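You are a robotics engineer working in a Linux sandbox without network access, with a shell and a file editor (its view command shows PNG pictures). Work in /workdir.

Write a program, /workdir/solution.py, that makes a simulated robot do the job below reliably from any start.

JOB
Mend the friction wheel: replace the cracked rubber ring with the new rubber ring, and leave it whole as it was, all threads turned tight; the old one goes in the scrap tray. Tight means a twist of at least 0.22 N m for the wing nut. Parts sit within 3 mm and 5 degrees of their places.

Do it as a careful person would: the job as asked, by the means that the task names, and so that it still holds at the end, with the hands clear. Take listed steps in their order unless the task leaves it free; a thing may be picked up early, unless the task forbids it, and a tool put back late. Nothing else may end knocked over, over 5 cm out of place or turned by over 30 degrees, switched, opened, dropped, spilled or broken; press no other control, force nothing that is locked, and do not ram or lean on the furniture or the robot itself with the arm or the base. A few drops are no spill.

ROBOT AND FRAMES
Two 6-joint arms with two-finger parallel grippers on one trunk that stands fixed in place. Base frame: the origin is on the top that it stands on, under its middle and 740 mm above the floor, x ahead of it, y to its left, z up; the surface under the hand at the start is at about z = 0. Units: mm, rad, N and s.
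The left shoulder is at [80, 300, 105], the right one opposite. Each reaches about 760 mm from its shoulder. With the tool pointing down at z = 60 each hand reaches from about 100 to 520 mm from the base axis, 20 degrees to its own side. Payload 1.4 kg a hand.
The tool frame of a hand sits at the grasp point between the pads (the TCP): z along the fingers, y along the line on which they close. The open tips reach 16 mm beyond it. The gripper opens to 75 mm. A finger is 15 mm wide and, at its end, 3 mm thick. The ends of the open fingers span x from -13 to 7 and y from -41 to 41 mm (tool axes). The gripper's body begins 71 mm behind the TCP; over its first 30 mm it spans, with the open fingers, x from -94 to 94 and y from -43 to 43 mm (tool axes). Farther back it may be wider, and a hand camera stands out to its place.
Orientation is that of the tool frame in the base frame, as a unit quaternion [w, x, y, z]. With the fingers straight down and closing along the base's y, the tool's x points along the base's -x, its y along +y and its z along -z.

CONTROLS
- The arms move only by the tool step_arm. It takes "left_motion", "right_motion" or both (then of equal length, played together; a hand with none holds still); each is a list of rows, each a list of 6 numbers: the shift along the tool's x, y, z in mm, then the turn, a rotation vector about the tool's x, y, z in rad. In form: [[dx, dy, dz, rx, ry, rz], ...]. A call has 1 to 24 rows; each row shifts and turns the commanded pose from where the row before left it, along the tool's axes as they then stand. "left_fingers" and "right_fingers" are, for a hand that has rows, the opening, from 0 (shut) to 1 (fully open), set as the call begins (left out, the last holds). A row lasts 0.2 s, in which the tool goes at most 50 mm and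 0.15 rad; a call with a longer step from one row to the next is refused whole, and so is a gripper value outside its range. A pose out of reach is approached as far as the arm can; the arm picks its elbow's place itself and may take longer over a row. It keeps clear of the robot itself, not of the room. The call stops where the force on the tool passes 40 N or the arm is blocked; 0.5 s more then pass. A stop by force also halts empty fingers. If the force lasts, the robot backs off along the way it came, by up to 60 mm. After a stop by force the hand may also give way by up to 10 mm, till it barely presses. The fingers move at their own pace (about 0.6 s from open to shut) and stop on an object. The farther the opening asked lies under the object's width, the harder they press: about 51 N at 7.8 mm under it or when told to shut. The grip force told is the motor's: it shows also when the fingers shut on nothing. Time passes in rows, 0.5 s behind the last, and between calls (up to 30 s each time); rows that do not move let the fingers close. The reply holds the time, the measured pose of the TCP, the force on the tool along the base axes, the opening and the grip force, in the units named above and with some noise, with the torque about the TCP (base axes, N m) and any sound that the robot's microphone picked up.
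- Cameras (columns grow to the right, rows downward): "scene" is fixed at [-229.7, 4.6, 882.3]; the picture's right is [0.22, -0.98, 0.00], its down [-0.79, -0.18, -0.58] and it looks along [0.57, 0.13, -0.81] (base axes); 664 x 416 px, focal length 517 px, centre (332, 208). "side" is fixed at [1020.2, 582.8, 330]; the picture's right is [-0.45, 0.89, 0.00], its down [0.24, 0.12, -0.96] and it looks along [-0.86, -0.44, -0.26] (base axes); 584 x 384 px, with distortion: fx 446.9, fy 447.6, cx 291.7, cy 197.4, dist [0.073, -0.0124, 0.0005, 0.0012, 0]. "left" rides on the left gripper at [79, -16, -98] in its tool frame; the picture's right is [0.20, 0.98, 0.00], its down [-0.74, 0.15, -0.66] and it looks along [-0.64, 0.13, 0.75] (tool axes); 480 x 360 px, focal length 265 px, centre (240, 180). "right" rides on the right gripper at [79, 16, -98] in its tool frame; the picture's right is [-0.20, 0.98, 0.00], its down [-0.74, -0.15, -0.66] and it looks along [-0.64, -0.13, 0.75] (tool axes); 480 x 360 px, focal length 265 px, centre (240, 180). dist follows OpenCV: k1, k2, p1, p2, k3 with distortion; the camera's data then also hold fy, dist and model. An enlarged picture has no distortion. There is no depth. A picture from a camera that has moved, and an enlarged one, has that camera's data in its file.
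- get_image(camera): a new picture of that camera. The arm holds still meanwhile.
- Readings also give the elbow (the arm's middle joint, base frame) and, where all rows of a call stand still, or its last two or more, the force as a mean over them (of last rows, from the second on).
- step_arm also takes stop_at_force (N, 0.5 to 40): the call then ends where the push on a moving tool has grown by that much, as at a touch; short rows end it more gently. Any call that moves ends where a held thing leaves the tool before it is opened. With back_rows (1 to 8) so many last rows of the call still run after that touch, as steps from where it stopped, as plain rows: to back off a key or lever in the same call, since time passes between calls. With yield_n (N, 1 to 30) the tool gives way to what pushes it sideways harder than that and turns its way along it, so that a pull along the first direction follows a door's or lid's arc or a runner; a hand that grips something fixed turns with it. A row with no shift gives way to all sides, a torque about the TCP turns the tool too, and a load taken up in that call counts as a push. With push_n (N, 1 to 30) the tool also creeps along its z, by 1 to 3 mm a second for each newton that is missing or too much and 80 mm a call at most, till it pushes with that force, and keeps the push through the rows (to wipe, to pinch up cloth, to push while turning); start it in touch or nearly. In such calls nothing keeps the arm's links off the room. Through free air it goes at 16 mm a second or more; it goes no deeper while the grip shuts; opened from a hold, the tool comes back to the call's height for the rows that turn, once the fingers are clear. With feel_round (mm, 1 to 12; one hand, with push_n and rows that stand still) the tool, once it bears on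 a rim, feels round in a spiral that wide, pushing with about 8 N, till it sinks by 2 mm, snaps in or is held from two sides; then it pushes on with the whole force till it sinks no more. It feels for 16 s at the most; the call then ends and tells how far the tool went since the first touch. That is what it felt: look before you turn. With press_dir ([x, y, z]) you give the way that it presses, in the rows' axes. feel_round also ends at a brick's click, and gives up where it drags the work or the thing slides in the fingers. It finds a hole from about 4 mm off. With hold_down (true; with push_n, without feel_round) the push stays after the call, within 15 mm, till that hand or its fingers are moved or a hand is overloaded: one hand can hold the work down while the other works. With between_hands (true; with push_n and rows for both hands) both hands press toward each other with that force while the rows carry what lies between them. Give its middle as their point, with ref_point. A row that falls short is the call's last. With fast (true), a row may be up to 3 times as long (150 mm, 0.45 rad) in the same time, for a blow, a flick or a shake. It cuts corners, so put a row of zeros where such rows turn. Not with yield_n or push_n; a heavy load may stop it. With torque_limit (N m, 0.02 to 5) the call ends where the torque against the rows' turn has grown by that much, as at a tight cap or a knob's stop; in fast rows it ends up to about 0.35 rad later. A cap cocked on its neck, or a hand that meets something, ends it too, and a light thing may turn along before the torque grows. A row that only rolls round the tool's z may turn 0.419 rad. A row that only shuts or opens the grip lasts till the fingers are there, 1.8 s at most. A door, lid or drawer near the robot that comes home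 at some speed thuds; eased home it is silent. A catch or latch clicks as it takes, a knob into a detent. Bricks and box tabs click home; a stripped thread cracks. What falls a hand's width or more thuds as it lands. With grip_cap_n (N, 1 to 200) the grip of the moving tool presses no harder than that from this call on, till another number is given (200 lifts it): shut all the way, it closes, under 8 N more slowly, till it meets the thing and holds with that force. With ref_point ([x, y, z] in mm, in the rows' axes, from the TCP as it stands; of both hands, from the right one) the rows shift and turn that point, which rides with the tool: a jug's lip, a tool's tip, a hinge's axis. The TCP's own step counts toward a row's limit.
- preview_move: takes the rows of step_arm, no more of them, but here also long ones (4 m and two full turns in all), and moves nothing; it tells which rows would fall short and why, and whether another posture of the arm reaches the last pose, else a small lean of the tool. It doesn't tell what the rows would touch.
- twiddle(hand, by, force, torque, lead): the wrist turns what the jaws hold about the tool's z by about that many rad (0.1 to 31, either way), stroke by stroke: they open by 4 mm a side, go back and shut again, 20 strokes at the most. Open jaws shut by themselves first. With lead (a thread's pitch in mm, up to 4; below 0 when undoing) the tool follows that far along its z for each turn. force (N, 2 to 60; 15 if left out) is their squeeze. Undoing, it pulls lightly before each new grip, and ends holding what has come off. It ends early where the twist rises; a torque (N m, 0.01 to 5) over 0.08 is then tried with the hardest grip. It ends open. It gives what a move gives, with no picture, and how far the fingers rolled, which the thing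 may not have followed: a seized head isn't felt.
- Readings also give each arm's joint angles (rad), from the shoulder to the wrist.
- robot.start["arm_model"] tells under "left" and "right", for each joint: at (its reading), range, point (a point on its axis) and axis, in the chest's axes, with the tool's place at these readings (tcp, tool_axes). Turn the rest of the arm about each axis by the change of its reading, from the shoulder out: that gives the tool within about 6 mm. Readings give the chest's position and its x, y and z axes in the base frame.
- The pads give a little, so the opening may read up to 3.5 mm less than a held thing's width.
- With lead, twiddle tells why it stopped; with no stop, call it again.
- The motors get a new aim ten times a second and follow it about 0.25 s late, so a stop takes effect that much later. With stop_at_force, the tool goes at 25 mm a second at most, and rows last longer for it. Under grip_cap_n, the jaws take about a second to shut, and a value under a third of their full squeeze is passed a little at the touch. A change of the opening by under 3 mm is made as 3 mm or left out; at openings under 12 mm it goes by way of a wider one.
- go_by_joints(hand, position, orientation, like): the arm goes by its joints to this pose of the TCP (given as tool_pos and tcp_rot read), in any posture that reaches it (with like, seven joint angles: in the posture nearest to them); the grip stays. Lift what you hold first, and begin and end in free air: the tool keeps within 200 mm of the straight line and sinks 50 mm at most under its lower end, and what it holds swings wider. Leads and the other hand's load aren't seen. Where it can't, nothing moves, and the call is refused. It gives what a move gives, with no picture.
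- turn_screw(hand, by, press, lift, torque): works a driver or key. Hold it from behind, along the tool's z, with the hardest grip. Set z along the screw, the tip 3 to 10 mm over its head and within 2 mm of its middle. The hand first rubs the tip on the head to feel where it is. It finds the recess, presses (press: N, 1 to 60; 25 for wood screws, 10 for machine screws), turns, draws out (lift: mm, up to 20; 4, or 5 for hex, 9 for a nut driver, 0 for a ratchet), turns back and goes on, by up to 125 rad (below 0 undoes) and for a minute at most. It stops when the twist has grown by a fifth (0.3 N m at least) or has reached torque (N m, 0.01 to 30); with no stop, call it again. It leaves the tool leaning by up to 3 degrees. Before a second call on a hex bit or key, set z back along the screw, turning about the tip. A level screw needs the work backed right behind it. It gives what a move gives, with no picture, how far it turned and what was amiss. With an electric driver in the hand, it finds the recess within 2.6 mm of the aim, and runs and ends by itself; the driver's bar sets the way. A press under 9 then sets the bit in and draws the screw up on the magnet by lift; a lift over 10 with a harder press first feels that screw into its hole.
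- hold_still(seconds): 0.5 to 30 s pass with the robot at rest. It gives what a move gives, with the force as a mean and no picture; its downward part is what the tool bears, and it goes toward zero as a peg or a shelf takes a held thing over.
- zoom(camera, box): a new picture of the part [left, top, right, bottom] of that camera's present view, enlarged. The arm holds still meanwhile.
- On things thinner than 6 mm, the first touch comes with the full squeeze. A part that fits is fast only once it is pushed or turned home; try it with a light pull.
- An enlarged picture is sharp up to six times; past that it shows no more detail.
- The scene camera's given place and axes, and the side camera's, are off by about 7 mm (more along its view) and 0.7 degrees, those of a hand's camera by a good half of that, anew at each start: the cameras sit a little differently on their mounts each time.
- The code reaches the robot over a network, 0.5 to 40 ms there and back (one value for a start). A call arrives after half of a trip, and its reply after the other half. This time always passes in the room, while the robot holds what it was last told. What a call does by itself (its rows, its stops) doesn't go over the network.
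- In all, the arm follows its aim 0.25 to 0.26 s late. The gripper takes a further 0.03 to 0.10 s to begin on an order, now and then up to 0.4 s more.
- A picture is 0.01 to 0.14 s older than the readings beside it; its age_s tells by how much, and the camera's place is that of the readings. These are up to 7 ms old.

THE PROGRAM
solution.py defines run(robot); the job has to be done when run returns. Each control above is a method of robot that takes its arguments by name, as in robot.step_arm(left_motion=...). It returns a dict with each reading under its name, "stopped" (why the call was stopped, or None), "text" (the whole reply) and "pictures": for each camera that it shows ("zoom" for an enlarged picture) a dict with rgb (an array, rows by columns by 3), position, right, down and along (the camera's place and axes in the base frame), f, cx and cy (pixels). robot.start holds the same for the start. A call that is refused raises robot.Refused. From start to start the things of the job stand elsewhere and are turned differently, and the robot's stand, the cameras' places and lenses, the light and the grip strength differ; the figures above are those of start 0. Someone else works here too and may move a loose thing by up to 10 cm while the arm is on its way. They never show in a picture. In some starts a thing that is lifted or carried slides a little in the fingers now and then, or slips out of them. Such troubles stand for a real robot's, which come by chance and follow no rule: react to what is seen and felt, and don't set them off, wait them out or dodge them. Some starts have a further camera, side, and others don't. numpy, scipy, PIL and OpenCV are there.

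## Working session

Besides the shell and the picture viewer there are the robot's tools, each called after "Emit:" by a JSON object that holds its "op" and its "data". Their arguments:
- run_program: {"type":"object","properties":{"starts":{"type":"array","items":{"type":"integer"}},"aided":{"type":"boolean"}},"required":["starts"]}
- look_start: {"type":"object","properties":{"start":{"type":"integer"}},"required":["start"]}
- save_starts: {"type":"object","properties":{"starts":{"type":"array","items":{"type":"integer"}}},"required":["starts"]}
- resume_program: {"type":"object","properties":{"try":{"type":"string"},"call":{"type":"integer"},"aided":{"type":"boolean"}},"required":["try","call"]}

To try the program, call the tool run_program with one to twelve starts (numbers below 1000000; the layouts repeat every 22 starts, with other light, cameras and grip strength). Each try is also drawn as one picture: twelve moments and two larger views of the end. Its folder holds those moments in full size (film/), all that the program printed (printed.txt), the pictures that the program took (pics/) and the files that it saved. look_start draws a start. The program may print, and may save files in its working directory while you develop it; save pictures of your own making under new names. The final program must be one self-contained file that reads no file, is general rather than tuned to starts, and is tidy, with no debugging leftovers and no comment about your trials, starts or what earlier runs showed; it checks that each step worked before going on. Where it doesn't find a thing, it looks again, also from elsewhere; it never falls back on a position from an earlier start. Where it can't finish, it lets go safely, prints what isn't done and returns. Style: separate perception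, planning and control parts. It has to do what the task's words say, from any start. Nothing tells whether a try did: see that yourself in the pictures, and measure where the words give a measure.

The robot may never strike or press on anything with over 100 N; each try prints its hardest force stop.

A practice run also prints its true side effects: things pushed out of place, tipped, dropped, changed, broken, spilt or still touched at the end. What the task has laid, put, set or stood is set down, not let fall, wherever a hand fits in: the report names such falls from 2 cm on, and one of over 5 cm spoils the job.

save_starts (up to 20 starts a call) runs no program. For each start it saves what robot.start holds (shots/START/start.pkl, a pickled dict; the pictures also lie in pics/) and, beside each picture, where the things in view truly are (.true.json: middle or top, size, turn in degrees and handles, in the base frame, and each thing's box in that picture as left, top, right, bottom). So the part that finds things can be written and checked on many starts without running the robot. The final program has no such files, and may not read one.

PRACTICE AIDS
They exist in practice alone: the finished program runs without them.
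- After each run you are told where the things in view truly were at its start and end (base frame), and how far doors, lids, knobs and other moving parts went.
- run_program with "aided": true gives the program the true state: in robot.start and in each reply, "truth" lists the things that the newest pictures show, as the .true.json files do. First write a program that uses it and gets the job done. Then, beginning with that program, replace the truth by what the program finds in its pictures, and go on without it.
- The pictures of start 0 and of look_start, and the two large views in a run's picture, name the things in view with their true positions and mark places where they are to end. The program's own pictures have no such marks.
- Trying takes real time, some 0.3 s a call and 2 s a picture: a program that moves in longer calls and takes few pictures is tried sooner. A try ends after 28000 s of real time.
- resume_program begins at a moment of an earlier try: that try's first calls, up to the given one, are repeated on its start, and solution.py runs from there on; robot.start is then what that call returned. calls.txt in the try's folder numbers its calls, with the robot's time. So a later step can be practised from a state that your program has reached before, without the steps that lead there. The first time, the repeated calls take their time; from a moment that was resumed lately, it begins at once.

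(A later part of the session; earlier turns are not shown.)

```bash
cd /workdir; mkdir -p dev; cat > dev/lay.py <<'E'
import pickle,json,glob,numpy as np
for s in range(40):
    st=pickle.load(open(f'shots/{s}/start.pkl','rb'))
    th={}
    for c in ['scene','left','right','side']:
        try: T=json.load(open(f'shots/{s}/pics/000_{c}.true.json'))['things']
        except: continue
        for t in T:
            p=t.get('centre',t.get('top'))
            th[(t['name'],tuple(p))]=t
    print('==',s,list(st['pictures']),st['pictures']['scene']['position'],st['pictures']['scene']['f'],st['pictures']['scene']['rgb'].shape, st['left_tool_pos'],st['right_tool_pos'],st['chest position'], st['arm_model']['left']['point'][0])
    for (n,p),t in th.items():
        if n=='scrap': continue
        print('    ',n,p,t['size'],t['yaw'])
E
python3 dev/lay.py
```

```text
== 0 ['scene', 'right', 'left', 'side'] [-229.7    4.6  882.3] 517.0 (416, 664, 3) [399.6, 296.2, 104.0] [398.9, -299.8, 118.5] [-0.0, 0.0, 104.9] [60.0, 300.0, -40.9]
     new rubber ring (258.0, -267.0, 8.0) [153.0, 151.0, 16.0] 77.0
     clamp plate (332.0, 92.0, 56.0) [136.0, 134.0, 20.0] -135.0
     wing nut (301.0, 60.0, 59.0) [36.0, 17.0, 20.0] -135.0
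     wing nut (376.0, 80.0, 59.0) [36.0, 17.0, 20.0] -135.0
     wing nut (321.0, 135.0, 59.0) [36.0, 17.0, 20.0] -135.0
     cracked rubber ring (332.0, 92.0, 38.0) [153.0, 151.0, 16.0] -135.0
     scrap tray (446.0, 331.0, 15.0) [200.0, 200.0, 30.0] -147.0
     leaflet (606.0, -34.0, 133.0) [420.0, 193.0, 265.0] -135.0
== 1 ['scene', 'right', 'left', 'side'] [-623.2  -31.5  927.6] 571.5 (416, 664, 3) [393.1, 296.3, 114.4] [388.6, -220.5, 120.5] [-0.0, -0.1, 105.1] [60.0, 300.0, -40.9]
     new rubber ring (145.0, 78.0, 8.0) [153.0, 151.0, 16.0] -43.0
     clamp plate (332.0, 233.0, 56.0) [136.0, 134.0, 20.0] -135.0
     wing nut (301.0, 202.0, 59.0) [36.0, 17.0, 20.0] -135.0
     wing nut (376.0, 222.0, 59.0) [36.0, 17.0, 20.0] -135.0
     wing nut (321.0, 277.0, 59.0) [36.0, 17.0, 20.0] -135.0
     cracked rubber ring (332.0, 233.0, 38.0) [153.0, 151.0, 16.0] -135.0
     leaflet (591.0, 147.0, 133.0) [420.0, 193.0, 265.0] -149.0
     scrap tray (473.0, 499.0, 15.0) [200.0, 200.0, 30.0] -155.0
== 2 ['scene', 'right', 'left', 'side'] [ 483.2 1156.6  817.8] 571.5 (416, 664, 3) [397.7, 296.3, 118.8] [307.6, -296.5, 124.8] [-0.0, 0.0, 105.0] [60.0, 300.0, -40.9]
     new rubber ring (147.0, -128.0, 8.0) [153.0, 151.0, 16.0] -113.0
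     clamp plate (297.0, 127.0, 56.0) [136.0, 134.0, 20.0] -135.0
     wing nut (265.0, 95.0, 59.0) [36.0, 17.0, 20.0] -135.0
     wing nut (340.0, 116.0, 59.0) [36.0, 17.0, 20.0] -135.0
     wing nut (285.0, 171.0, 59.0) [36.0, 17.0, 20.0] -135.0
     cracked rubber ring (297.0, 127.0, 38.0) [153.0, 151.0, 16.0] -135.0
     scrap tray (492.0, 270.0, 15.0) [200.0, 200.0, 30.0] -167.0
     leaflet (551.0, -69.0, 133.0) [420.0, 193.0, 265.0] -135.0
== 3 ['scene', 'right', 'left', 'side'] [-577.2   98.4 1047.5] 571.5 (416, 664, 3) [398.1, 296.1, 113.8] [387.0, -220.9, 121.2] [0.0, -0.0, 105.2] [60.0, 300.0, -40.9]
     new rubber ring (203.0, -145.0, 8.0) [153.0, 151.0, 16.0] 104.0
     clamp plate (368.0, 198.0, 56.0) [136.0, 134.0, 20.0] -135.0
     wing nut (336.0, 166.0, 59.0) [36.0, 17.0, 20.0] -135.0
     wing nut (411.0, 186.0, 59.0) [36.0, 17.0, 20.0] -135.0
     wing nut (356.0, 241.0, 59.0) [36.0, 17.0, 20.0] -135.0
     cracked rubber ring (368.0, 198.0, 38.0) [153.0, 151.0, 16.0] -135.0
     scrap tray (589.0, 397.0, 15.0) [200.0, 200.0, 30.0] -145.0
     leaflet (617.0, 36.0, 133.0) [420.0, 193.0, 265.0] -133.0
== 4 ['scene', 'right', 'left', 'side'] [-942.1   -9.3 1151.3] 571.5 (416, 664, 3) [392.0, 296.6, 114.0] [398.2, -297.6, 119.3] [0.0, 0.0, 104.9] [60.0, 300.0, -40.9]
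     new rubber ring (200.0, 57.0, 8.0) [153.0, 151.0, 16.0] -154.0
     clamp plate (438.0, 198.0, 56.0) [136.0, 134.0, 20.0] -135.0
     wing nut (407.0, 166.0, 59.0) [36.0, 17.0, 20.0] -135.0
     wing nut (482.0, 186.0, 59.0) [36.0, 17.0, 20.0] -135.0
     wing nut (427.0, 241.0, 59.0) [36.0, 17.0, 20.0] -135.0
     cracked rubber ring (438.0, 198.0, 38.0) [153.0, 151.0, 16.0] -135.0
     scrap tray (661.0, 441.0, 15.0) [200.0, 200.0, 30.0] -151.0
     leaflet (612.0, -21.0, 133.0) [420.0, 193.0, 265.0] -144.0
== 5 ['scene', 'right', 'left', 'side'] [-218.6 -144.1  721.4] 436.1 (416, 664, 3) [397.3, 296.1, 116.4] [385.1, -221.0, 123.7] [-0.2, 0.0, 104.9] [60.0, 300.0, -40.9]
     new rubber ring (198.0, 40.0, 8.0) [153.0, 151.0, 16.0] -148.0
     clamp plate (403.0, 233.0, 56.0) [136.0, 134.0, 20.0] -135.0
     wing nut (371.0, 202.0, 59.0) [36.0, 17.0, 20.0] -135.0
     wing nut (447.0, 222.0, 59.0) [36.0, 17.0, 20.0] -135.0
     wing nut (391.0, 277.0, 59.0) [36.0, 17.0, 20.0] -135.0
     cracked rubber ring (403.0, 233.0, 38.0) [153.0, 151.0, 16.0] -135.0
     scrap tray (561.0, 480.0, 15.0) [200.0, 200.0, 30.0] -151.0
     leaflet (694.0, 121.0, 133.0) [420.0, 193.0, 265.0] -126.0
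== 6 ['scene', 'right', 'left', 'side'] [-825.6  106.  1300.4] 571.5 (416, 664, 3) [398.0, 296.1, 117.2] [394.7, -296.2, 124.0] [-0.0, 0.1, 105.0] [60.0, 300.0, -40.9]
     new rubber ring (264.0, -153.0, 8.0) [153.0, 151.0, 16.0] -15.0
     clamp plate (438.0, 198.0, 56.0) [136.0, 134.0, 20.0] -135.0
     wing nut (407.0, 166.0, 59.0) [36.0, 17.0, 20.0] -135.0
     wing nut (482.0, 186.0, 59.0) [36.0, 17.0, 20.0] -135.0
     wing nut (427.0, 241.0, 59.0) [36.0, 17.0, 20.0] -135.0
     cracked rubber ring (438.0, 198.0, 38.0) [153.0, 151.0, 16.0] -135.0
     scrap tray (613.0, 403.0, 15.0) [200.0, 200.0, 30.0] -160.0
     leaflet (692.0, 66.0, 133.0) [420.0, 193.0, 265.0] -136.0
== 7 ['scene', 'right', 'left', 'side'] [-400.8  -43.8 1101.6] 571.5 (416, 664, 3) [394.0, 296.3, 119.8] [388.0, -220.8, 123.2] [0.1, -0.2, 105.1] [60.0, 300.0, -40.9]
     new rubber ring (205.0, -6.0, 8.0) [153.0, 151.0, 16.0] -135.0
     clamp plate (403.0, 163.0, 56.0) [136.0, 134.0, 20.0] -135.0
     wing nut (371.0, 131.0, 59.0) [36.0, 17.0, 20.0] -135.0
     wing nut (447.0, 151.0, 59.0) [36.0, 17.0, 20.0] -135.0
     wing nut (391.0, 206.0, 59.0) [36.0, 17.0, 20.0] -135.0
     cracked rubber ring (403.0, 163.0, 38.0) [153.0, 151.0, 16.0] -135.0
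     scrap tray (531.0, 432.0, 15.0) [200.0, 200.0, 30.0] -110.0
     leaflet (625.0, -74.0, 133.0) [420.0, 193.0, 265.0] -133.0
== 8 ['scene', 'right', 'left', 'side'] [-407.6 -186.9 1102.7] 571.5 (416, 664, 3) [398.8, 296.8, 122.5] [306.4, -296.8, 125.2] [-0.2, -0.2, 105.0] [60.0, 300.0, -40.9]
     new rubber ring (261.0, 30.0, 8.0) [153.0, 151.0, 16.0] -8.0
     clamp plate (438.0, 198.0, 56.0) [136.0, 134.0, 20.0] -135.0
     wing nut (407.0, 166.0, 59.0) [36.0, 17.0, 20.0] -135.0
     wing nut (482.0, 186.0, 59.0) [36.0, 17.0, 20.0] -135.0
     wing nut (427.0, 241.0, 59.0) [36.0, 17.0, 20.0] -135.0
     cracked rubber ring (438.0, 198.0, 38.0) [153.0, 151.0, 16.0] -135.0
     scrap tray (653.0, 319.0, 15.0) [200.0, 200.0, 30.0] -118.0
     leaflet (606.0, -94.0, 133.0) [420.0, 193.0, 265.0] -135.0
== 9 ['scene', 'right', 'left', 'side'] [-222.7  -56.7  901.9] 571.5 (416, 664, 3) [397.3, 296.2, 118.5] [307.4, -297.1, 124.8] [-0.0, -0.1, 104.9] [60.0, 300.0, -40.9]
     new rubber ring (281.0, 237.0, 8.0) [153.0, 151.0, 16.0] 50.0
     clamp plate (438.0, 198.0, 56.0) [136.0, 134.0, 20.0] -135.0
     wing nut (407.0, 166.0, 59.0) [36.0, 17.0, 20.0] -135.0
     wing nut (482.0, 186.0, 59.0) [36.0, 17.0, 20.0] -135.0
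     wing nut (427.0, 241.0, 59.0) [36.0, 17.0, 20.0] -135.0
     cracked rubber ring (438.0, 198.0, 38.0) [153.0, 151.0, 16.0] -135.0
     scrap tray (681.0, 305.0, 15.0) [200.0, 200.0, 30.0] -134.0
     leaflet (557.0, -68.0, 133.0) [420.0, 193.0, 265.0] -126.0
== 10 ['scene', 'right', 'left', 'side'] [-93.8  25.2 621.6] 251.6 (416, 664, 3) [397.1, 296.1, 110.3] [388.8, -219.8, 117.2] [-0.1, -0.1, 105.0] [60.0, 300.0, -40.9]
     new rubber ring (247.0, -38.0, 8.0) [153.0, 151.0, 16.0] -112.0
     clamp plate (403.0, 233.0, 56.0) [136.0, 134.0, 20.0] -135.0
     wing nut (371.0, 202.0, 59.0) [36.0, 17.0, 20.0] -135.0
     wing nut (447.0, 222.0, 59.0) [36.0, 17.0, 20.0] -135.0
     wing nut (391.0, 277.0, 59.0) [36.0, 17.0, 20.0] -135.0
     cracked rubber ring (403.0, 233.0, 38.0) [153.0, 151.0, 16.0] -135.0
     scrap tray (559.0, 503.0, 15.0) [200.0, 200.0, 30.0] -108.0
     leaflet (656.0, 135.0, 133.0) [420.0, 193.0, 265.0] -143.0
== 11 ['scene', 'right', 'left', 'side'] [  87.  -498.6  777.2] 429.6 (416, 664, 3) [398.4, 296.8, 118.4] [306.7, -297.5, 125.4] [0.1, 0.2, 105.2] [60.0, 300.0, -40.9]
     new rubber ring (301.0, 294.0, 8.0) [153.0, 151.0, 16.0] 139.0
     clamp plate (332.0, 163.0, 56.0) [136.0, 134.0, 20.0] -135.0
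     wing nut (301.0, 131.0, 59.0) [36.0, 17.0, 20.0] -135.0
     wing nut (376.0, 151.0, 59.0) [36.0, 17.0, 20.0] -135.0
     wing nut (321.0, 206.0, 59.0) [36.0, 17.0, 20.0] -135.0
     cracked rubber ring (332.0, 163.0, 38.0) [153.0, 151.0, 16.0] -135.0
     scrap tray (572.0, 349.0, 15.0) [200.0, 200.0, 30.0] -148.0
     leaflet (577.0, -24.0, 133.0) [420.0, 193.0, 265.0] -141.0
== 12 ['scene', 'right', 'left', 'side'] [-458.4  -39.5 1028.2] 571.5 (416, 664, 3) [397.7, 296.5, 112.3] [389.6, -220.4, 119.2] [-0.0, -0.0, 105.1] [60.0, 300.0, -40.9]
     new rubber ring (205.0, 28.0, 8.0) [153.0, 151.0, 16.0] -14.0
     clamp plate (403.0, 233.0, 56.0) [136.0, 134.0, 20.0] -135.0
     wing nut (371.0, 202.0, 59.0) [36.0, 17.0, 20.0] -135.0
     wing nut (447.0, 222.0, 59.0) [36.0, 17.0, 20.0] -135.0
     wing nut (391.0, 277.0, 59.0) [36.0, 17.0, 20.0] -135.0
     cracked rubber ring (403.0, 233.0, 38.0) [153.0, 151.0, 16.0] -135.0
     scrap tray (595.0, 374.0, 15.0) [200.0, 200.0, 30.0] -107.0
     leaflet (679.0, 77.0, 133.0) [420.0, 193.0, 265.0] -132.0
== 13 ['scene', 'right', 'left', 'side'] [-203.5 -375.4  669.6] 571.5 (416, 664, 3) [400.1, 296.0, 102.5] [399.3, -296.2, 117.0] [0.1, -0.1, 105.2] [60.0, 300.0, -40.9]
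     new rubber ring (256.0, 250.0, 8.0) [153.0, 151.0, 16.0] 76.0
     clamp plate (368.0, 127.0, 56.0) [136.0, 134.0, 20.0] -135.0
     wing nut (336.0, 95.0, 59.0) [36.0, 17.0, 20.0] -135.0
     wing nut (411.0, 116.0, 59.0) [36.0, 17.0, 20.0] -135.0
     wing nut (356.0, 171.0, 59.0) [36.0, 17.0, 20.0] -135.0
     cracked rubber ring (368.0, 127.0, 38.0) [153.0, 151.0, 16.0] -135.0
     scrap tray (514.0, 309.0, 15.0) [200.0, 200.0, 30.0] -135.0
     leaflet (618.0, -14.0, 133.0) [420.0, 193.0, 265.0] -116.0
== 14 ['scene', 'right', 'left', 'side'] [-152.9   91.1  882.2] 459.9 (416, 664, 3) [399.0, 296.4, 112.6] [400.4, -298.2, 119.8] [0.2, 0.1, 105.2] [60.0, 300.0, -40.9]
     new rubber ring (207.0, -81.0, 8.0) [153.0, 151.0, 16.0] 91.0
     clamp plate (332.0, 92.0, 56.0) [136.0, 134.0, 20.0] -135.0
     wing nut (301.0, 60.0, 59.0) [36.0, 17.0, 20.0] -135.0
     wing nut (376.0, 80.0, 59.0) [36.0, 17.0, 20.0] -135.0
     wing nut (321.0, 135.0, 59.0) [36.0, 17.0, 20.0] -135.0
     cracked rubber ring (332.0, 92.0, 38.0) [153.0, 151.0, 16.0] -135.0
     scrap tray (599.0, 260.0, 15.0) [200.0, 200.0, 30.0] -146.0
     leaflet (624.0, -67.0, 133.0) [420.0, 193.0, 265.0] -137.0
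== 15 ['scene', 'right', 'left', 'side'] [-363.2   73.8  624.6] 534.5 (416, 664, 3) [397.0, 296.2, 111.3] [398.2, -297.0, 117.9] [0.1, -0.0, 105.0] [60.0, 300.0, -40.9]
     new rubber ring (208.0, 21.0, 8.0) [153.0, 151.0, 16.0] 40.0
     clamp plate (368.0, 127.0, 56.0) [136.0, 134.0, 20.0] -135.0
     wing nut (336.0, 95.0, 59.0) [36.0, 17.0, 20.0] -135.0
     wing nut (411.0, 116.0, 59.0) [36.0, 17.0, 20.0] -135.0
     wing nut (356.0, 171.0, 59.0) [36.0, 17.0, 20.0] -135.0
     cracked rubber ring (368.0, 127.0, 38.0) [153.0, 151.0, 16.0] -135.0
     scrap tray (565.0, 226.0, 15.0) [200.0, 200.0, 30.0] -141.0
     leaflet (652.0, -32.0, 133.0) [420.0, 193.0, 265.0] -131.0
== 16 ['scene', 'right', 'left', 'side'] [-109.6   61.5  929.7] 449.2 (416, 664, 3) [398.6, 296.9, 109.5] [399.8, -296.3, 116.1] [-0.0, -0.1, 105.1] [60.0, 300.0, -40.9]
     new rubber ring (207.0, 28.0, 8.0) [153.0, 151.0, 16.0] -159.0
     clamp plate (438.0, 198.0, 56.0) [136.0, 134.0, 20.0] -135.0
     wing nut (407.0, 166.0, 59.0) [36.0, 17.0, 20.0] -135.0
     wing nut (482.0, 186.0, 59.0) [36.0, 17.0, 20.0] -135.0
     wing nut (427.0, 241.0, 59.0) [36.0, 17.0, 20.0] -135.0
     cracked rubber ring (438.0, 198.0, 38.0) [153.0, 151.0, 16.0] -135.0
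     scrap tray (591.0, 418.0, 15.0) [200.0, 200.0, 30.0] -124.0
     leaflet (658.0, 8.0, 133.0) [420.0, 193.0, 265.0] -130.0
== 17 ['scene', 'right', 'left', 'side'] [-288.5 -199.7  631.4] 505.8 (416, 664, 3) [397.2, 296.6, 118.0] [398.9, -296.2, 119.1] [0.0, 0.2, 105.1] [60.0, 300.0, -40.9]
     new rubber ring (255.0, -23.0, 8.0) [153.0, 151.0, 16.0] -18.0
     clamp plate (403.0, 163.0, 56.0) [136.0, 134.0, 20.0] -135.0
     wing nut (371.0, 131.0, 59.0) [36.0, 17.0, 20.0] -135.0
     wing nut (447.0, 151.0, 59.0) [36.0, 17.0, 20.0] -135.0
     wing nut (391.0, 206.0, 59.0) [36.0, 17.0, 20.0] -135.0
     cracked rubber ring (403.0, 163.0, 38.0) [153.0, 151.0, 16.0] -135.0
     scrap tray (534.0, 366.0, 15.0) [200.0, 200.0, 30.0] -122.0
     leaflet (679.0, -44.0, 133.0) [420.0, 193.0, 265.0] -133.0
== 18 ['scene', 'right', 'left', 'side'] [-304.4 -197.7  751.5] 420.7 (416, 664, 3) [398.7, 296.6, 104.8] [307.6, -297.0, 125.0] [-0.0, -0.1, 105.0] [60.0, 300.0, -40.9]
     new rubber ring (149.0, -97.0, 8.0) [153.0, 151.0, 16.0] 80.0
     clamp plate (368.0, 127.0, 56.0) [136.0, 134.0, 20.0] -135.0
     wing nut (336.0, 95.0, 59.0) [36.0, 17.0, 20.0] -135.0
     wing nut (411.0, 116.0, 59.0) [36.0, 17.0, 20.0] -135.0
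     wing nut (356.0, 171.0, 59.0) [36.0, 17.0, 20.0] -135.0
     cracked rubber ring (368.0, 127.0, 38.0) [153.0, 151.0, 16.0] -135.0
     scrap tray (583.0, 258.0, 15.0) [200.0, 200.0, 30.0] -112.0
     leaflet (585.0, -110.0, 133.0) [420.0, 193.0, 265.0] -135.0
== 19 ['scene', 'right', 'left', 'side'] [-260.5  -89.9  710.9] 571.5 (416, 664, 3) [398.5, 296.4, 112.8] [398.6, -296.0, 119.1] [-0.1, -0.1, 105.1] [60.0, 300.0, -40.9]
     new rubber ring (203.0, -47.0, 8.0) [153.0, 151.0, 16.0] 174.0
     clamp plate (368.0, 127.0, 56.0) [136.0, 134.0, 20.0] -135.0
     wing nut (336.0, 95.0, 59.0) [36.0, 17.0, 20.0] -135.0
     wing nut (411.0, 116.0, 59.0) [36.0, 17.0, 20.0] -135.0
     wing nut (356.0, 171.0, 59.0) [36.0, 17.0, 20.0] -135.0
     cracked rubber ring (368.0, 127.0, 38.0) [153.0, 151.0, 16.0] -135.0
     scrap tray (594.0, 274.0, 15.0) [200.0, 200.0, 30.0] -131.0
     leaflet (652.0, -16.0, 133.0) [420.0, 193.0, 265.0] -139.0
== 20 ['scene', 'right', 'left', 'side'] [-324.4 -217.8  661.1] 503.8 (416, 664, 3) [398.4, 296.4, 112.3] [398.8, -296.3, 119.0] [-0.0, 0.1, 105.0] [60.0, 300.0, -40.9]
     new rubber ring (252.0, -234.0, 8.0) [153.0, 151.0, 16.0] 130.0
     clamp plate (368.0, 127.0, 56.0) [136.0, 134.0, 20.0] -135.0
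     wing nut (336.0, 95.0, 59.0) [36.0, 17.0, 20.0] -135.0
     wing nut (411.0, 116.0, 59.0) [36.0, 17.0, 20.0] -135.0
     wing nut (356.0, 171.0, 59.0) [36.0, 17.0, 20.0] -135.0
     cracked rubber ring (368.0, 127.0, 38.0) [153.0, 151.0, 16.0] -135.0
     scrap tray (518.0, 392.0, 15.0) [200.0, 200.0, 30.0] -162.0
     leaflet (599.0, -9.0, 133.0) [420.0, 193.0, 265.0] -117.0
== 21 ['scene', 'right', 'left', 'side'] [-146.   127.8  839.5] 571.5 (416, 664, 3) [399.4, 296.3, 118.8] [394.7, -296.3, 123.3] [-0.0, -0.0, 105.0] [60.0, 300.0, -40.9]
     new rubber ring (558.0, -378.0, 8.0) [153.0, 151.0, 16.0] 67.0
     clamp plate (368.0, -127.0, 56.0) [136.0, 134.0, 20.0] -45.0
     wing nut (400.0, -159.0, 59.0) [36.0, 17.0, 20.0] -45.0
     wing nut (379.0, -84.0, 59.0) [36.0, 17.0, 20.0] -45.0
     wing nut (324.0, -139.0, 59.0) [36.0, 17.0, 20.0] -45.0
     cracked rubber ring (368.0, -127.0, 38.0) [153.0, 151.0, 16.0] -45.0
     scrap tray (260.0, 81.0, 15.0) [200.0, 200.0, 30.0] -35.0
     leaflet (625.0, 66.0, 133.0) [420.0, 193.0, 265.0] -49.0
== 22 ['scene', 'right', 'left', 'side'] [-447.    15.8  634.2] 571.5 (416, 664, 3) [399.4, 296.6, 103.8] [399.3, -299.8, 118.5] [0.0, -0.0, 104.9] [60.0, 300.0, -40.9]
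     new rubber ring (258.0, -267.0, 8.0) [153.0, 151.0, 16.0] 77.0
     clamp plate (332.0, 92.0, 56.0) [136.0, 134.0, 20.0] -135.0
     wing nut (301.0, 60.0, 59.0) [36.0, 17.0, 20.0] -135.0
     wing nut (376.0, 80.0, 59.0) [36.0, 17.0, 20.0] -135.0
     wing nut (321.0, 135.0, 59.0) [36.0, 17.0, 20.0] -135.0
     cracked rubber ring (332.0, 92.0, 38.0) [153.0, 151.0, 16.0] -135.0
     scrap tray (446.0, 331.0, 15.0) [200.0, 200.0, 30.0] -147.0
     leaflet (606.0, -34.0, 133.0) [420.0, 193.0, 265.0] -135.0
== 23 ['scene', 'right', 'left', 'side'] [  37.6 -474.7 1179.1] 571.5 (416, 664, 3) [392.5, 296.2, 114.4] [388.6, -220.3, 120.3] [0.1, -0.2, 105.1] [60.0, 300.0, -40.9]
     new rubber ring (145.0, 78.0, 8.0) [153.0, 151.0, 16.0] -43.0
     clamp plate (332.0, 233.0, 56.0) [136.0, 134.0, 20.0] -135.0
     wing nut (301.0, 202.0, 59.0) [36.0, 17.0, 20.0] -135.0
     wing nut (376.0, 222.0, 59.0) [36.0, 17.0, 20.0] -135.0
     wing nut (321.0, 277.0, 59.0) [36.0, 17.0, 20.0] -135.0
     cracked rubber ring (332.0, 233.0, 38.0) [153.0, 151.0, 16.0] -135.0
     leaflet (591.0, 147.0, 133.0) [420.0, 193.0, 265.0] -149.0
     scrap tray (473.0, 499.0, 15.0) [200.0, 200.0, 30.0] -155.0
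== 24 ['scene', 'right', 'left', 'side'] [-275.  -272.8  741.9] 429.3 (416, 664, 3) [397.2, 296.5, 118.2] [307.7, -296.4, 124.8] [0.2, -0.0, 104.9] [60.0, 300.0, -40.9]
     new rubber ring (147.0, -128.0, 8.0) [153.0, 151.0, 16.0] -113.0
     clamp plate (297.0, 127.0, 56.0) [136.0, 134.0, 20.0] -135.0
     wing nut (265.0, 95.0, 59.0) [36.0, 17.0, 20.0] -135.0
     wing nut (340.0, 116.0, 59.0) [36.0, 17.0, 20.0] -135.0
     wing nut (285.0, 171.0, 59.0) [36.0, 17.0, 20.0] -135.0
     cracked rubber ring (297.0, 127.0, 38.0) [153.0, 151.0, 16.0] -135.0
     scrap tray (492.0, 270.0, 15.0) [200.0, 200.0, 30.0] -167.0
     leaflet (551.0, -69.0, 133.0) [420.0, 193.0, 265.0] -135.0
== 25 ['scene', 'right', 'left', 'side'] [-856.1  154.4 1337.3] 571.5 (416, 664, 3) [398.0, 296.2, 114.0] [386.8, -220.8, 121.2] [-0.0, -0.2, 105.0] [60.0, 300.0, -40.9]
     new rubber ring (203.0, -145.0, 8.0) [153.0, 151.0, 16.0] 104.0
     clamp plate (368.0, 198.0, 56.0) [136.0, 134.0, 20.0] -135.0
     wing nut (336.0, 166.0, 59.0) [36.0, 17.0, 20.0] -135.0
     wing nut (411.0, 186.0, 59.0) [36.0, 17.0, 20.0] -135.0
     wing nut (356.0, 241.0, 59.0) [36.0, 17.0, 20.0] -135.0
     cracked rubber ring (368.0, 198.0, 38.0) [153.0, 151.0, 16.0] -135.0
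     scrap tray (589.0, 397.0, 15.0) [200.0, 200.0, 30.0] -145.0
     leaflet (617.0, 36.0, 133.0) [420.0, 193.0, 265.0] -133.0
== 26 ['scene', 'right', 'left', 'side'] [-811.4  234.6 1342.4] 571.5 (416, 664, 3) [391.9, 296.6, 113.9] [398.5, -297.6, 119.4] [0.0, 0.0, 104.9] [60.0, 300.0, -40.9]
     new rubber ring (200.0, 57.0, 8.0) [153.0, 151.0, 16.0] -154.0
     clamp plate (438.0, 198.0, 56.0) [136.0, 134.0, 20.0] -135.0
     wing nut (407.0, 166.0, 59.0) [36.0, 17.0, 20.0] -135.0
     wing nut (482.0, 186.0, 59.0) [36.0, 17.0, 20.0] -135.0
     wing nut (427.0, 241.0, 59.0) [36.0, 17.0, 20.0] -135.0
     cracked rubber ring (438.0, 198.0, 38.0) [153.0, 151.0, 16.0] -135.0
     scrap tray (661.0, 441.0, 15.0) [200.0, 200.0, 30.0] -151.0
     leaflet (612.0, -21.0, 133.0) [420.0, 193.0, 265.0] -144.0
== 27 ['scene', 'right', 'left', 'side'] [-229.6  144.6  830.1] 469.0 (416, 664, 3) [397.5, 296.2, 116.4] [385.6, -220.8, 123.8] [-0.1, -0.0, 105.1] [60.0, 300.0, -40.9]
     new rubber ring (198.0, 40.0, 8.0) [153.0, 151.0, 16.0] -148.0
     clamp plate (403.0, 233.0, 56.0) [136.0, 134.0, 20.0] -135.0
     wing nut (371.0, 202.0, 59.0) [36.0, 17.0, 20.0] -135.0
     wing nut (447.0, 222.0, 59.0) [36.0, 17.0, 20.0] -135.0
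     wing nut (391.0, 277.0, 59.0) [36.0, 17.0, 20.0] -135.0
     cracked rubber ring (403.0, 233.0, 38.0) [153.0, 151.0, 16.0] -135.0
     scrap tray (561.0, 480.0, 15.0) [200.0, 200.0, 30.0] -151.0
     leaflet (694.0, 121.0, 133.0) [420.0, 193.0, 265.0] -126.0
== 28 ['scene', 'right', 'left', 'side'] [-653.3  116.2  864.8] 571.5 (416, 664, 3) [397.9, 295.9, 117.2] [394.8, -296.3, 124.1] [0.0, 0.1, 105.1] [60.0, 300.0, -40.9]
     new rubber ring (264.0, -153.0, 8.0) [153.0, 151.0, 16.0] -15.0
     clamp plate (438.0, 198.0, 56.0) [136.0, 134.0, 20.0] -135.0
     wing nut (407.0, 166.0, 59.0) [36.0, 17.0, 20.0] -135.0
     wing nut (482.0, 186.0, 59.0) [36.0, 17.0, 20.0] -135.0
     wing nut (427.0, 241.0, 59.0) [36.0, 17.0, 20.0] -135.0
     cracked rubber ring (438.0, 198.0, 38.0) [153.0, 151.0, 16.0] -135.0
     scrap tray (613.0, 403.0, 15.0) [200.0, 200.0, 30.0] -160.0
     leaflet (692.0, 66.0, 133.0) [420.0, 193.0, 265.0] -136.0
== 29 ['scene', 'right', 'left', 'side'] [-452.8   54.3 1077.4] 571.5 (416, 664, 3) [394.7, 296.2, 119.5] [387.9, -220.8, 123.0] [0.1, -0.1, 105.0] [60.0, 300.0, -40.9]
     new rubber ring (205.0, -6.0, 8.0) [153.0, 151.0, 16.0] -135.0
     clamp plate (403.0, 163.0, 56.0) [136.0, 134.0, 20.0] -135.0
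     wing nut (371.0, 131.0, 59.0) [36.0, 17.0, 20.0] -135.0
     wing nut (447.0, 151.0, 59.0) [36.0, 17.0, 20.0] -135.0
     wing nut (391.0, 206.0, 59.0) [36.0, 17.0, 20.0] -135.0
     cracked rubber ring (403.0, 163.0, 38.0) [153.0, 151.0, 16.0] -135.0
     scrap tray (531.0, 432.0, 15.0) [200.0, 200.0, 30.0] -110.0
     leaflet (625.0, -74.0, 133.0) [420.0, 193.0, 265.0] -133.0
== 30 ['scene', 'right', 'left', 'side'] [-219.5 -333.4  646.7] 519.3 (416, 664, 3) [398.7, 296.6, 122.5] [306.8, -296.7, 125.3] [-0.0, -0.2, 105.2] [60.0, 300.0, -40.9]
     new rubber ring (261.0, 30.0, 8.0) [153.0, 151.0, 16.0] -8.0
     clamp plate (438.0, 198.0, 56.0) [136.0, 134.0, 20.0] -135.0
     wing nut (407.0, 166.0, 59.0) [36.0, 17.0, 20.0] -135.0
     wing nut (482.0, 186.0, 59.0) [36.0, 17.0, 20.0] -135.0
     wing nut (427.0, 241.0, 59.0) [36.0, 17.0, 20.0] -135.0
     cracked rubber ring (438.0, 198.0, 38.0) [153.0, 151.0, 16.0] -135.0
     scrap tray (653.0, 319.0, 15.0) [200.0, 200.0, 30.0] -118.0
     leaflet (606.0, -94.0, 133.0) [420.0, 193.0, 265.0] -135.0
== 31 ['scene', 'right', 'left', 'side'] [-557.7 -261.9  993.3] 571.5 (416, 664, 3) [397.2, 296.4, 118.6] [307.4, -297.0, 124.8] [-0.2, 0.0, 104.9] [60.0, 300.0, -40.9]
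     new rubber ring (281.0, 237.0, 8.0) [153.0, 151.0, 16.0] 50.0
     clamp plate (438.0, 198.0, 56.0) [136.0, 134.0, 20.0] -135.0
     wing nut (407.0, 166.0, 59.0) [36.0, 17.0, 20.0] -135.0
     wing nut (482.0, 186.0, 59.0) [36.0, 17.0, 20.0] -135.0
     wing nut (427.0, 241.0, 59.0) [36.0, 17.0, 20.0] -135.0
     cracked rubber ring (438.0, 198.0, 38.0) [153.0, 151.0, 16.0] -135.0
     scrap tray (681.0, 305.0, 15.0) [200.0, 200.0, 30.0] -134.0
     leaflet (557.0, -68.0, 133.0) [420.0, 193.0, 265.0] -126.0
== 32 ['scene', 'right', 'left', 'side'] [-515.2 -291.3  876.4] 571.5 (416, 664, 3) [397.1, 296.2, 109.9] [388.6, -220.0, 117.1] [-0.0, -0.1, 105.1] [60.0, 300.0, -40.9]
     new rubber ring (247.0, -38.0, 8.0) [153.0, 151.0, 16.0] -112.0
     clamp plate (403.0, 233.0, 56.0) [136.0, 134.0, 20.0] -135.0
     wing nut (371.0, 202.0, 59.0) [36.0, 17.0, 20.0] -135.0
     wing nut (447.0, 222.0, 59.0) [36.0, 17.0, 20.0] -135.0
     wing nut (391.0, 277.0, 59.0) [36.0, 17.0, 20.0] -135.0
     cracked rubber ring (403.0, 233.0, 38.0) [153.0, 151.0, 16.0] -135.0
     scrap tray (559.0, 503.0, 15.0) [200.0, 200.0, 30.0] -108.0
     leaflet (656.0, 135.0, 133.0) [420.0, 193.0, 265.0] -143.0
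== 33 ['scene', 'right', 'left', 'side'] [-213.1   27.3  946.6] 571.5 (416, 664, 3) [398.6, 297.0, 118.2] [306.7, -297.4, 125.5] [-0.1, -0.1, 105.0] [60.0, 300.0, -40.9]
     new rubber ring (301.0, 294.0, 8.0) [153.0, 151.0, 16.0] 139.0
     clamp plate (332.0, 163.0, 56.0) [136.0, 134.0, 20.0] -135.0
     wing nut (301.0, 131.0, 59.0) [36.0, 17.0, 20.0] -135.0
     wing nut (376.0, 151.0, 59.0) [36.0, 17.0, 20.0] -135.0
     wing nut (321.0, 206.0, 59.0) [36.0, 17.0, 20.0] -135.0
     cracked rubber ring (332.0, 163.0, 38.0) [153.0, 151.0, 16.0] -135.0
     scrap tray (572.0, 349.0, 15.0) [200.0, 200.0, 30.0] -148.0
     leaflet (577.0, -24.0, 133.0) [420.0, 193.0, 265.0] -141.0
== 34 ['scene', 'right', 'left', 'side'] [-283.4   61.5  713.8] 426.0 (416, 664, 3) [397.7, 296.7, 111.9] [389.0, -220.3, 118.8] [0.1, 0.0, 105.0] [60.0, 300.0, -40.9]
     new rubber ring (205.0, 28.0, 8.0) [153.0, 151.0, 16.0] -14.0
     clamp plate (403.0, 233.0, 56.0) [136.0, 134.0, 20.0] -135.0
     wing nut (371.0, 202.0, 59.0) [36.0, 17.0, 20.0] -135.0
     wing nut (447.0, 222.0, 59.0) [36.0, 17.0, 20.0] -135.0
     wing nut (391.0, 277.0, 59.0) [36.0, 17.0, 20.0] -135.0
     cracked rubber ring (403.0, 233.0, 38.0) [153.0, 151.0, 16.0] -135.0
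     scrap tray (595.0, 374.0, 15.0) [200.0, 200.0, 30.0] -107.0
     leaflet (679.0, 77.0, 133.0) [420.0, 193.0, 265.0] -132.0
== 35 ['scene', 'right', 'left', 'side'] [-160.5 -176.   865.7] 571.5 (416, 664, 3) [400.4, 296.3, 102.8] [399.8, -296.2, 117.3] [0.0, 0.0, 105.1] [60.0, 300.0, -40.9]
     new rubber ring (256.0, 250.0, 8.0) [153.0, 151.0, 16.0] 76.0
     clamp plate (368.0, 127.0, 56.0) [136.0, 134.0, 20.0] -135.0
     wing nut (336.0, 95.0, 59.0) [36.0, 17.0, 20.0] -135.0
     wing nut (411.0, 116.0, 59.0) [36.0, 17.0, 20.0] -135.0
     wing nut (356.0, 171.0, 59.0) [36.0, 17.0, 20.0] -135.0
     cracked rubber ring (368.0, 127.0, 38.0) [153.0, 151.0, 16.0] -135.0
     scrap tray (514.0, 309.0, 15.0) [200.0, 200.0, 30.0] -135.0
     leaflet (618.0, -14.0, 133.0) [420.0, 193.0, 265.0] -116.0
== 36 ['scene', 'right', 'left', 'side'] [-288.1 -131.   689.5] 440.3 (416, 664, 3) [399.1, 296.3, 112.8] [400.2, -298.1, 119.6] [-0.2, -0.0, 105.0] [60.0, 300.0, -40.9]
     new rubber ring (207.0, -81.0, 8.0) [153.0, 151.0, 16.0] 91.0
     clamp plate (332.0, 92.0, 56.0) [136.0, 134.0, 20.0] -135.0
     wing nut (301.0, 60.0, 59.0) [36.0, 17.0, 20.0] -135.0
     wing nut (376.0, 80.0, 59.0) [36.0, 17.0, 20.0] -135.0
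     wing nut (321.0, 135.0, 59.0) [36.0, 17.0, 20.0] -135.0
     cracked rubber ring (332.0, 92.0, 38.0) [153.0, 151.0, 16.0] -135.0
     scrap tray (599.0, 260.0, 15.0) [200.0, 200.0, 30.0] -146.0
     leaflet (624.0, -67.0, 133.0) [420.0, 193.0, 265.0] -137.0
== 37 ['scene', 'right', 'left', 'side'] [-258.8 -152.9  691.8] 489.6 (416, 664, 3) [396.9, 296.2, 111.3] [398.6, -297.0, 117.8] [0.0, -0.1, 105.0] [60.0, 300.0, -40.9]
     new rubber ring (208.0, 21.0, 8.0) [153.0, 151.0, 16.0] 40.0
     clamp plate (368.0, 127.0, 56.0) [136.0, 134.0, 20.0] -135.0
     wing nut (336.0, 95.0, 59.0) [36.0, 17.0, 20.0] -135.0
     wing nut (411.0, 116.0, 59.0) [36.0, 17.0, 20.0] -135.0
     wing nut (356.0, 171.0, 59.0) [36.0, 17.0, 20.0] -135.0
     cracked rubber ring (368.0, 127.0, 38.0) [153.0, 151.0, 16.0] -135.0
     scrap tray (565.0, 226.0, 15.0) [200.0, 200.0, 30.0] -141.0
     leaflet (652.0, -32.0, 133.0) [420.0, 193.0, 265.0] -131.0
== 38 ['scene', 'right', 'left', 'side'] [-316.9  -24.1 1200.3] 571.5 (416, 664, 3) [398.4, 296.8, 109.5] [399.8, -296.2, 116.4] [0.1, 0.1, 105.1] [60.0, 300.0, -40.9]
     new rubber ring (207.0, 28.0, 8.0) [153.0, 151.0, 16.0] -159.0
     clamp plate (438.0, 198.0, 56.0) [136.0, 134.0, 20.0] -135.0
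     wing nut (407.0, 166.0, 59.0) [36.0, 17.0, 20.0] -135.0
     wing nut (482.0, 186.0, 59.0) [36.0, 17.0, 20.0] -135.0
     wing nut (427.0, 241.0, 59.0) [36.0, 17.0, 20.0] -135.0
     cracked rubber ring (438.0, 198.0, 38.0) [153.0, 151.0, 16.0] -135.0
     scrap tray (591.0, 418.0, 15.0) [200.0, 200.0, 30.0] -124.0
     leaflet (658.0, 8.0, 133.0) [420.0, 193.0, 265.0] -130.0
== 39 ['scene', 'right', 'left', 'side'] [-123.4   51.8  910.5] 501.4 (416, 664, 3) [397.0, 296.7, 118.1] [398.8, -296.3, 118.9] [0.0, -0.0, 105.1] [60.0, 300.0, -40.9]
     new rubber ring (255.0, -23.0, 8.0) [153.0, 151.0, 16.0] -18.0
     clamp plate (403.0, 163.0, 56.0) [136.0, 134.0, 20.0] -135.0
     wing nut (371.0, 131.0, 59.0) [36.0, 17.0, 20.0] -135.0
     wing nut (447.0, 151.0, 59.0) [36.0, 17.0, 20.0] -135.0
     wing nut (391.0, 206.0, 59.0) [36.0, 17.0, 20.0] -135.0
     cracked rubber ring (403.0, 163.0, 38.0) [153.0, 151.0, 16.0] -135.0
     scrap tray (534.0, 366.0, 15.0) [200.0, 200.0, 30.0] -122.0
     leaflet (679.0, -44.0, 133.0) [420.0, 193.0, 265.0] -133.0
```

```bash
cd /workdir; cat > dev/mont.py <<'E'
import cv2,numpy as np,pickle
for k in range(4):
    ims=[]
    for s in range(k*6,k*6+6):
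        st=pickle.load(open(f'shots/{s}/start.pkl','rb'))
        im=st['pictures']['scene']['rgb'][:,:,::-1].copy()
        im=cv2.resize(im,(664,416))
        cv2.putText(im,str(s),(10,30),0,1,(0,0,255),2)
        ims.append(im)
    cv2.imwrite(f'dev/m{k}.png',np.vstack([np.hstack(ims[i*2:i*2+2]) for i in range(3)]))
E
python3 dev/mont.py
```

```text
(no output)
```

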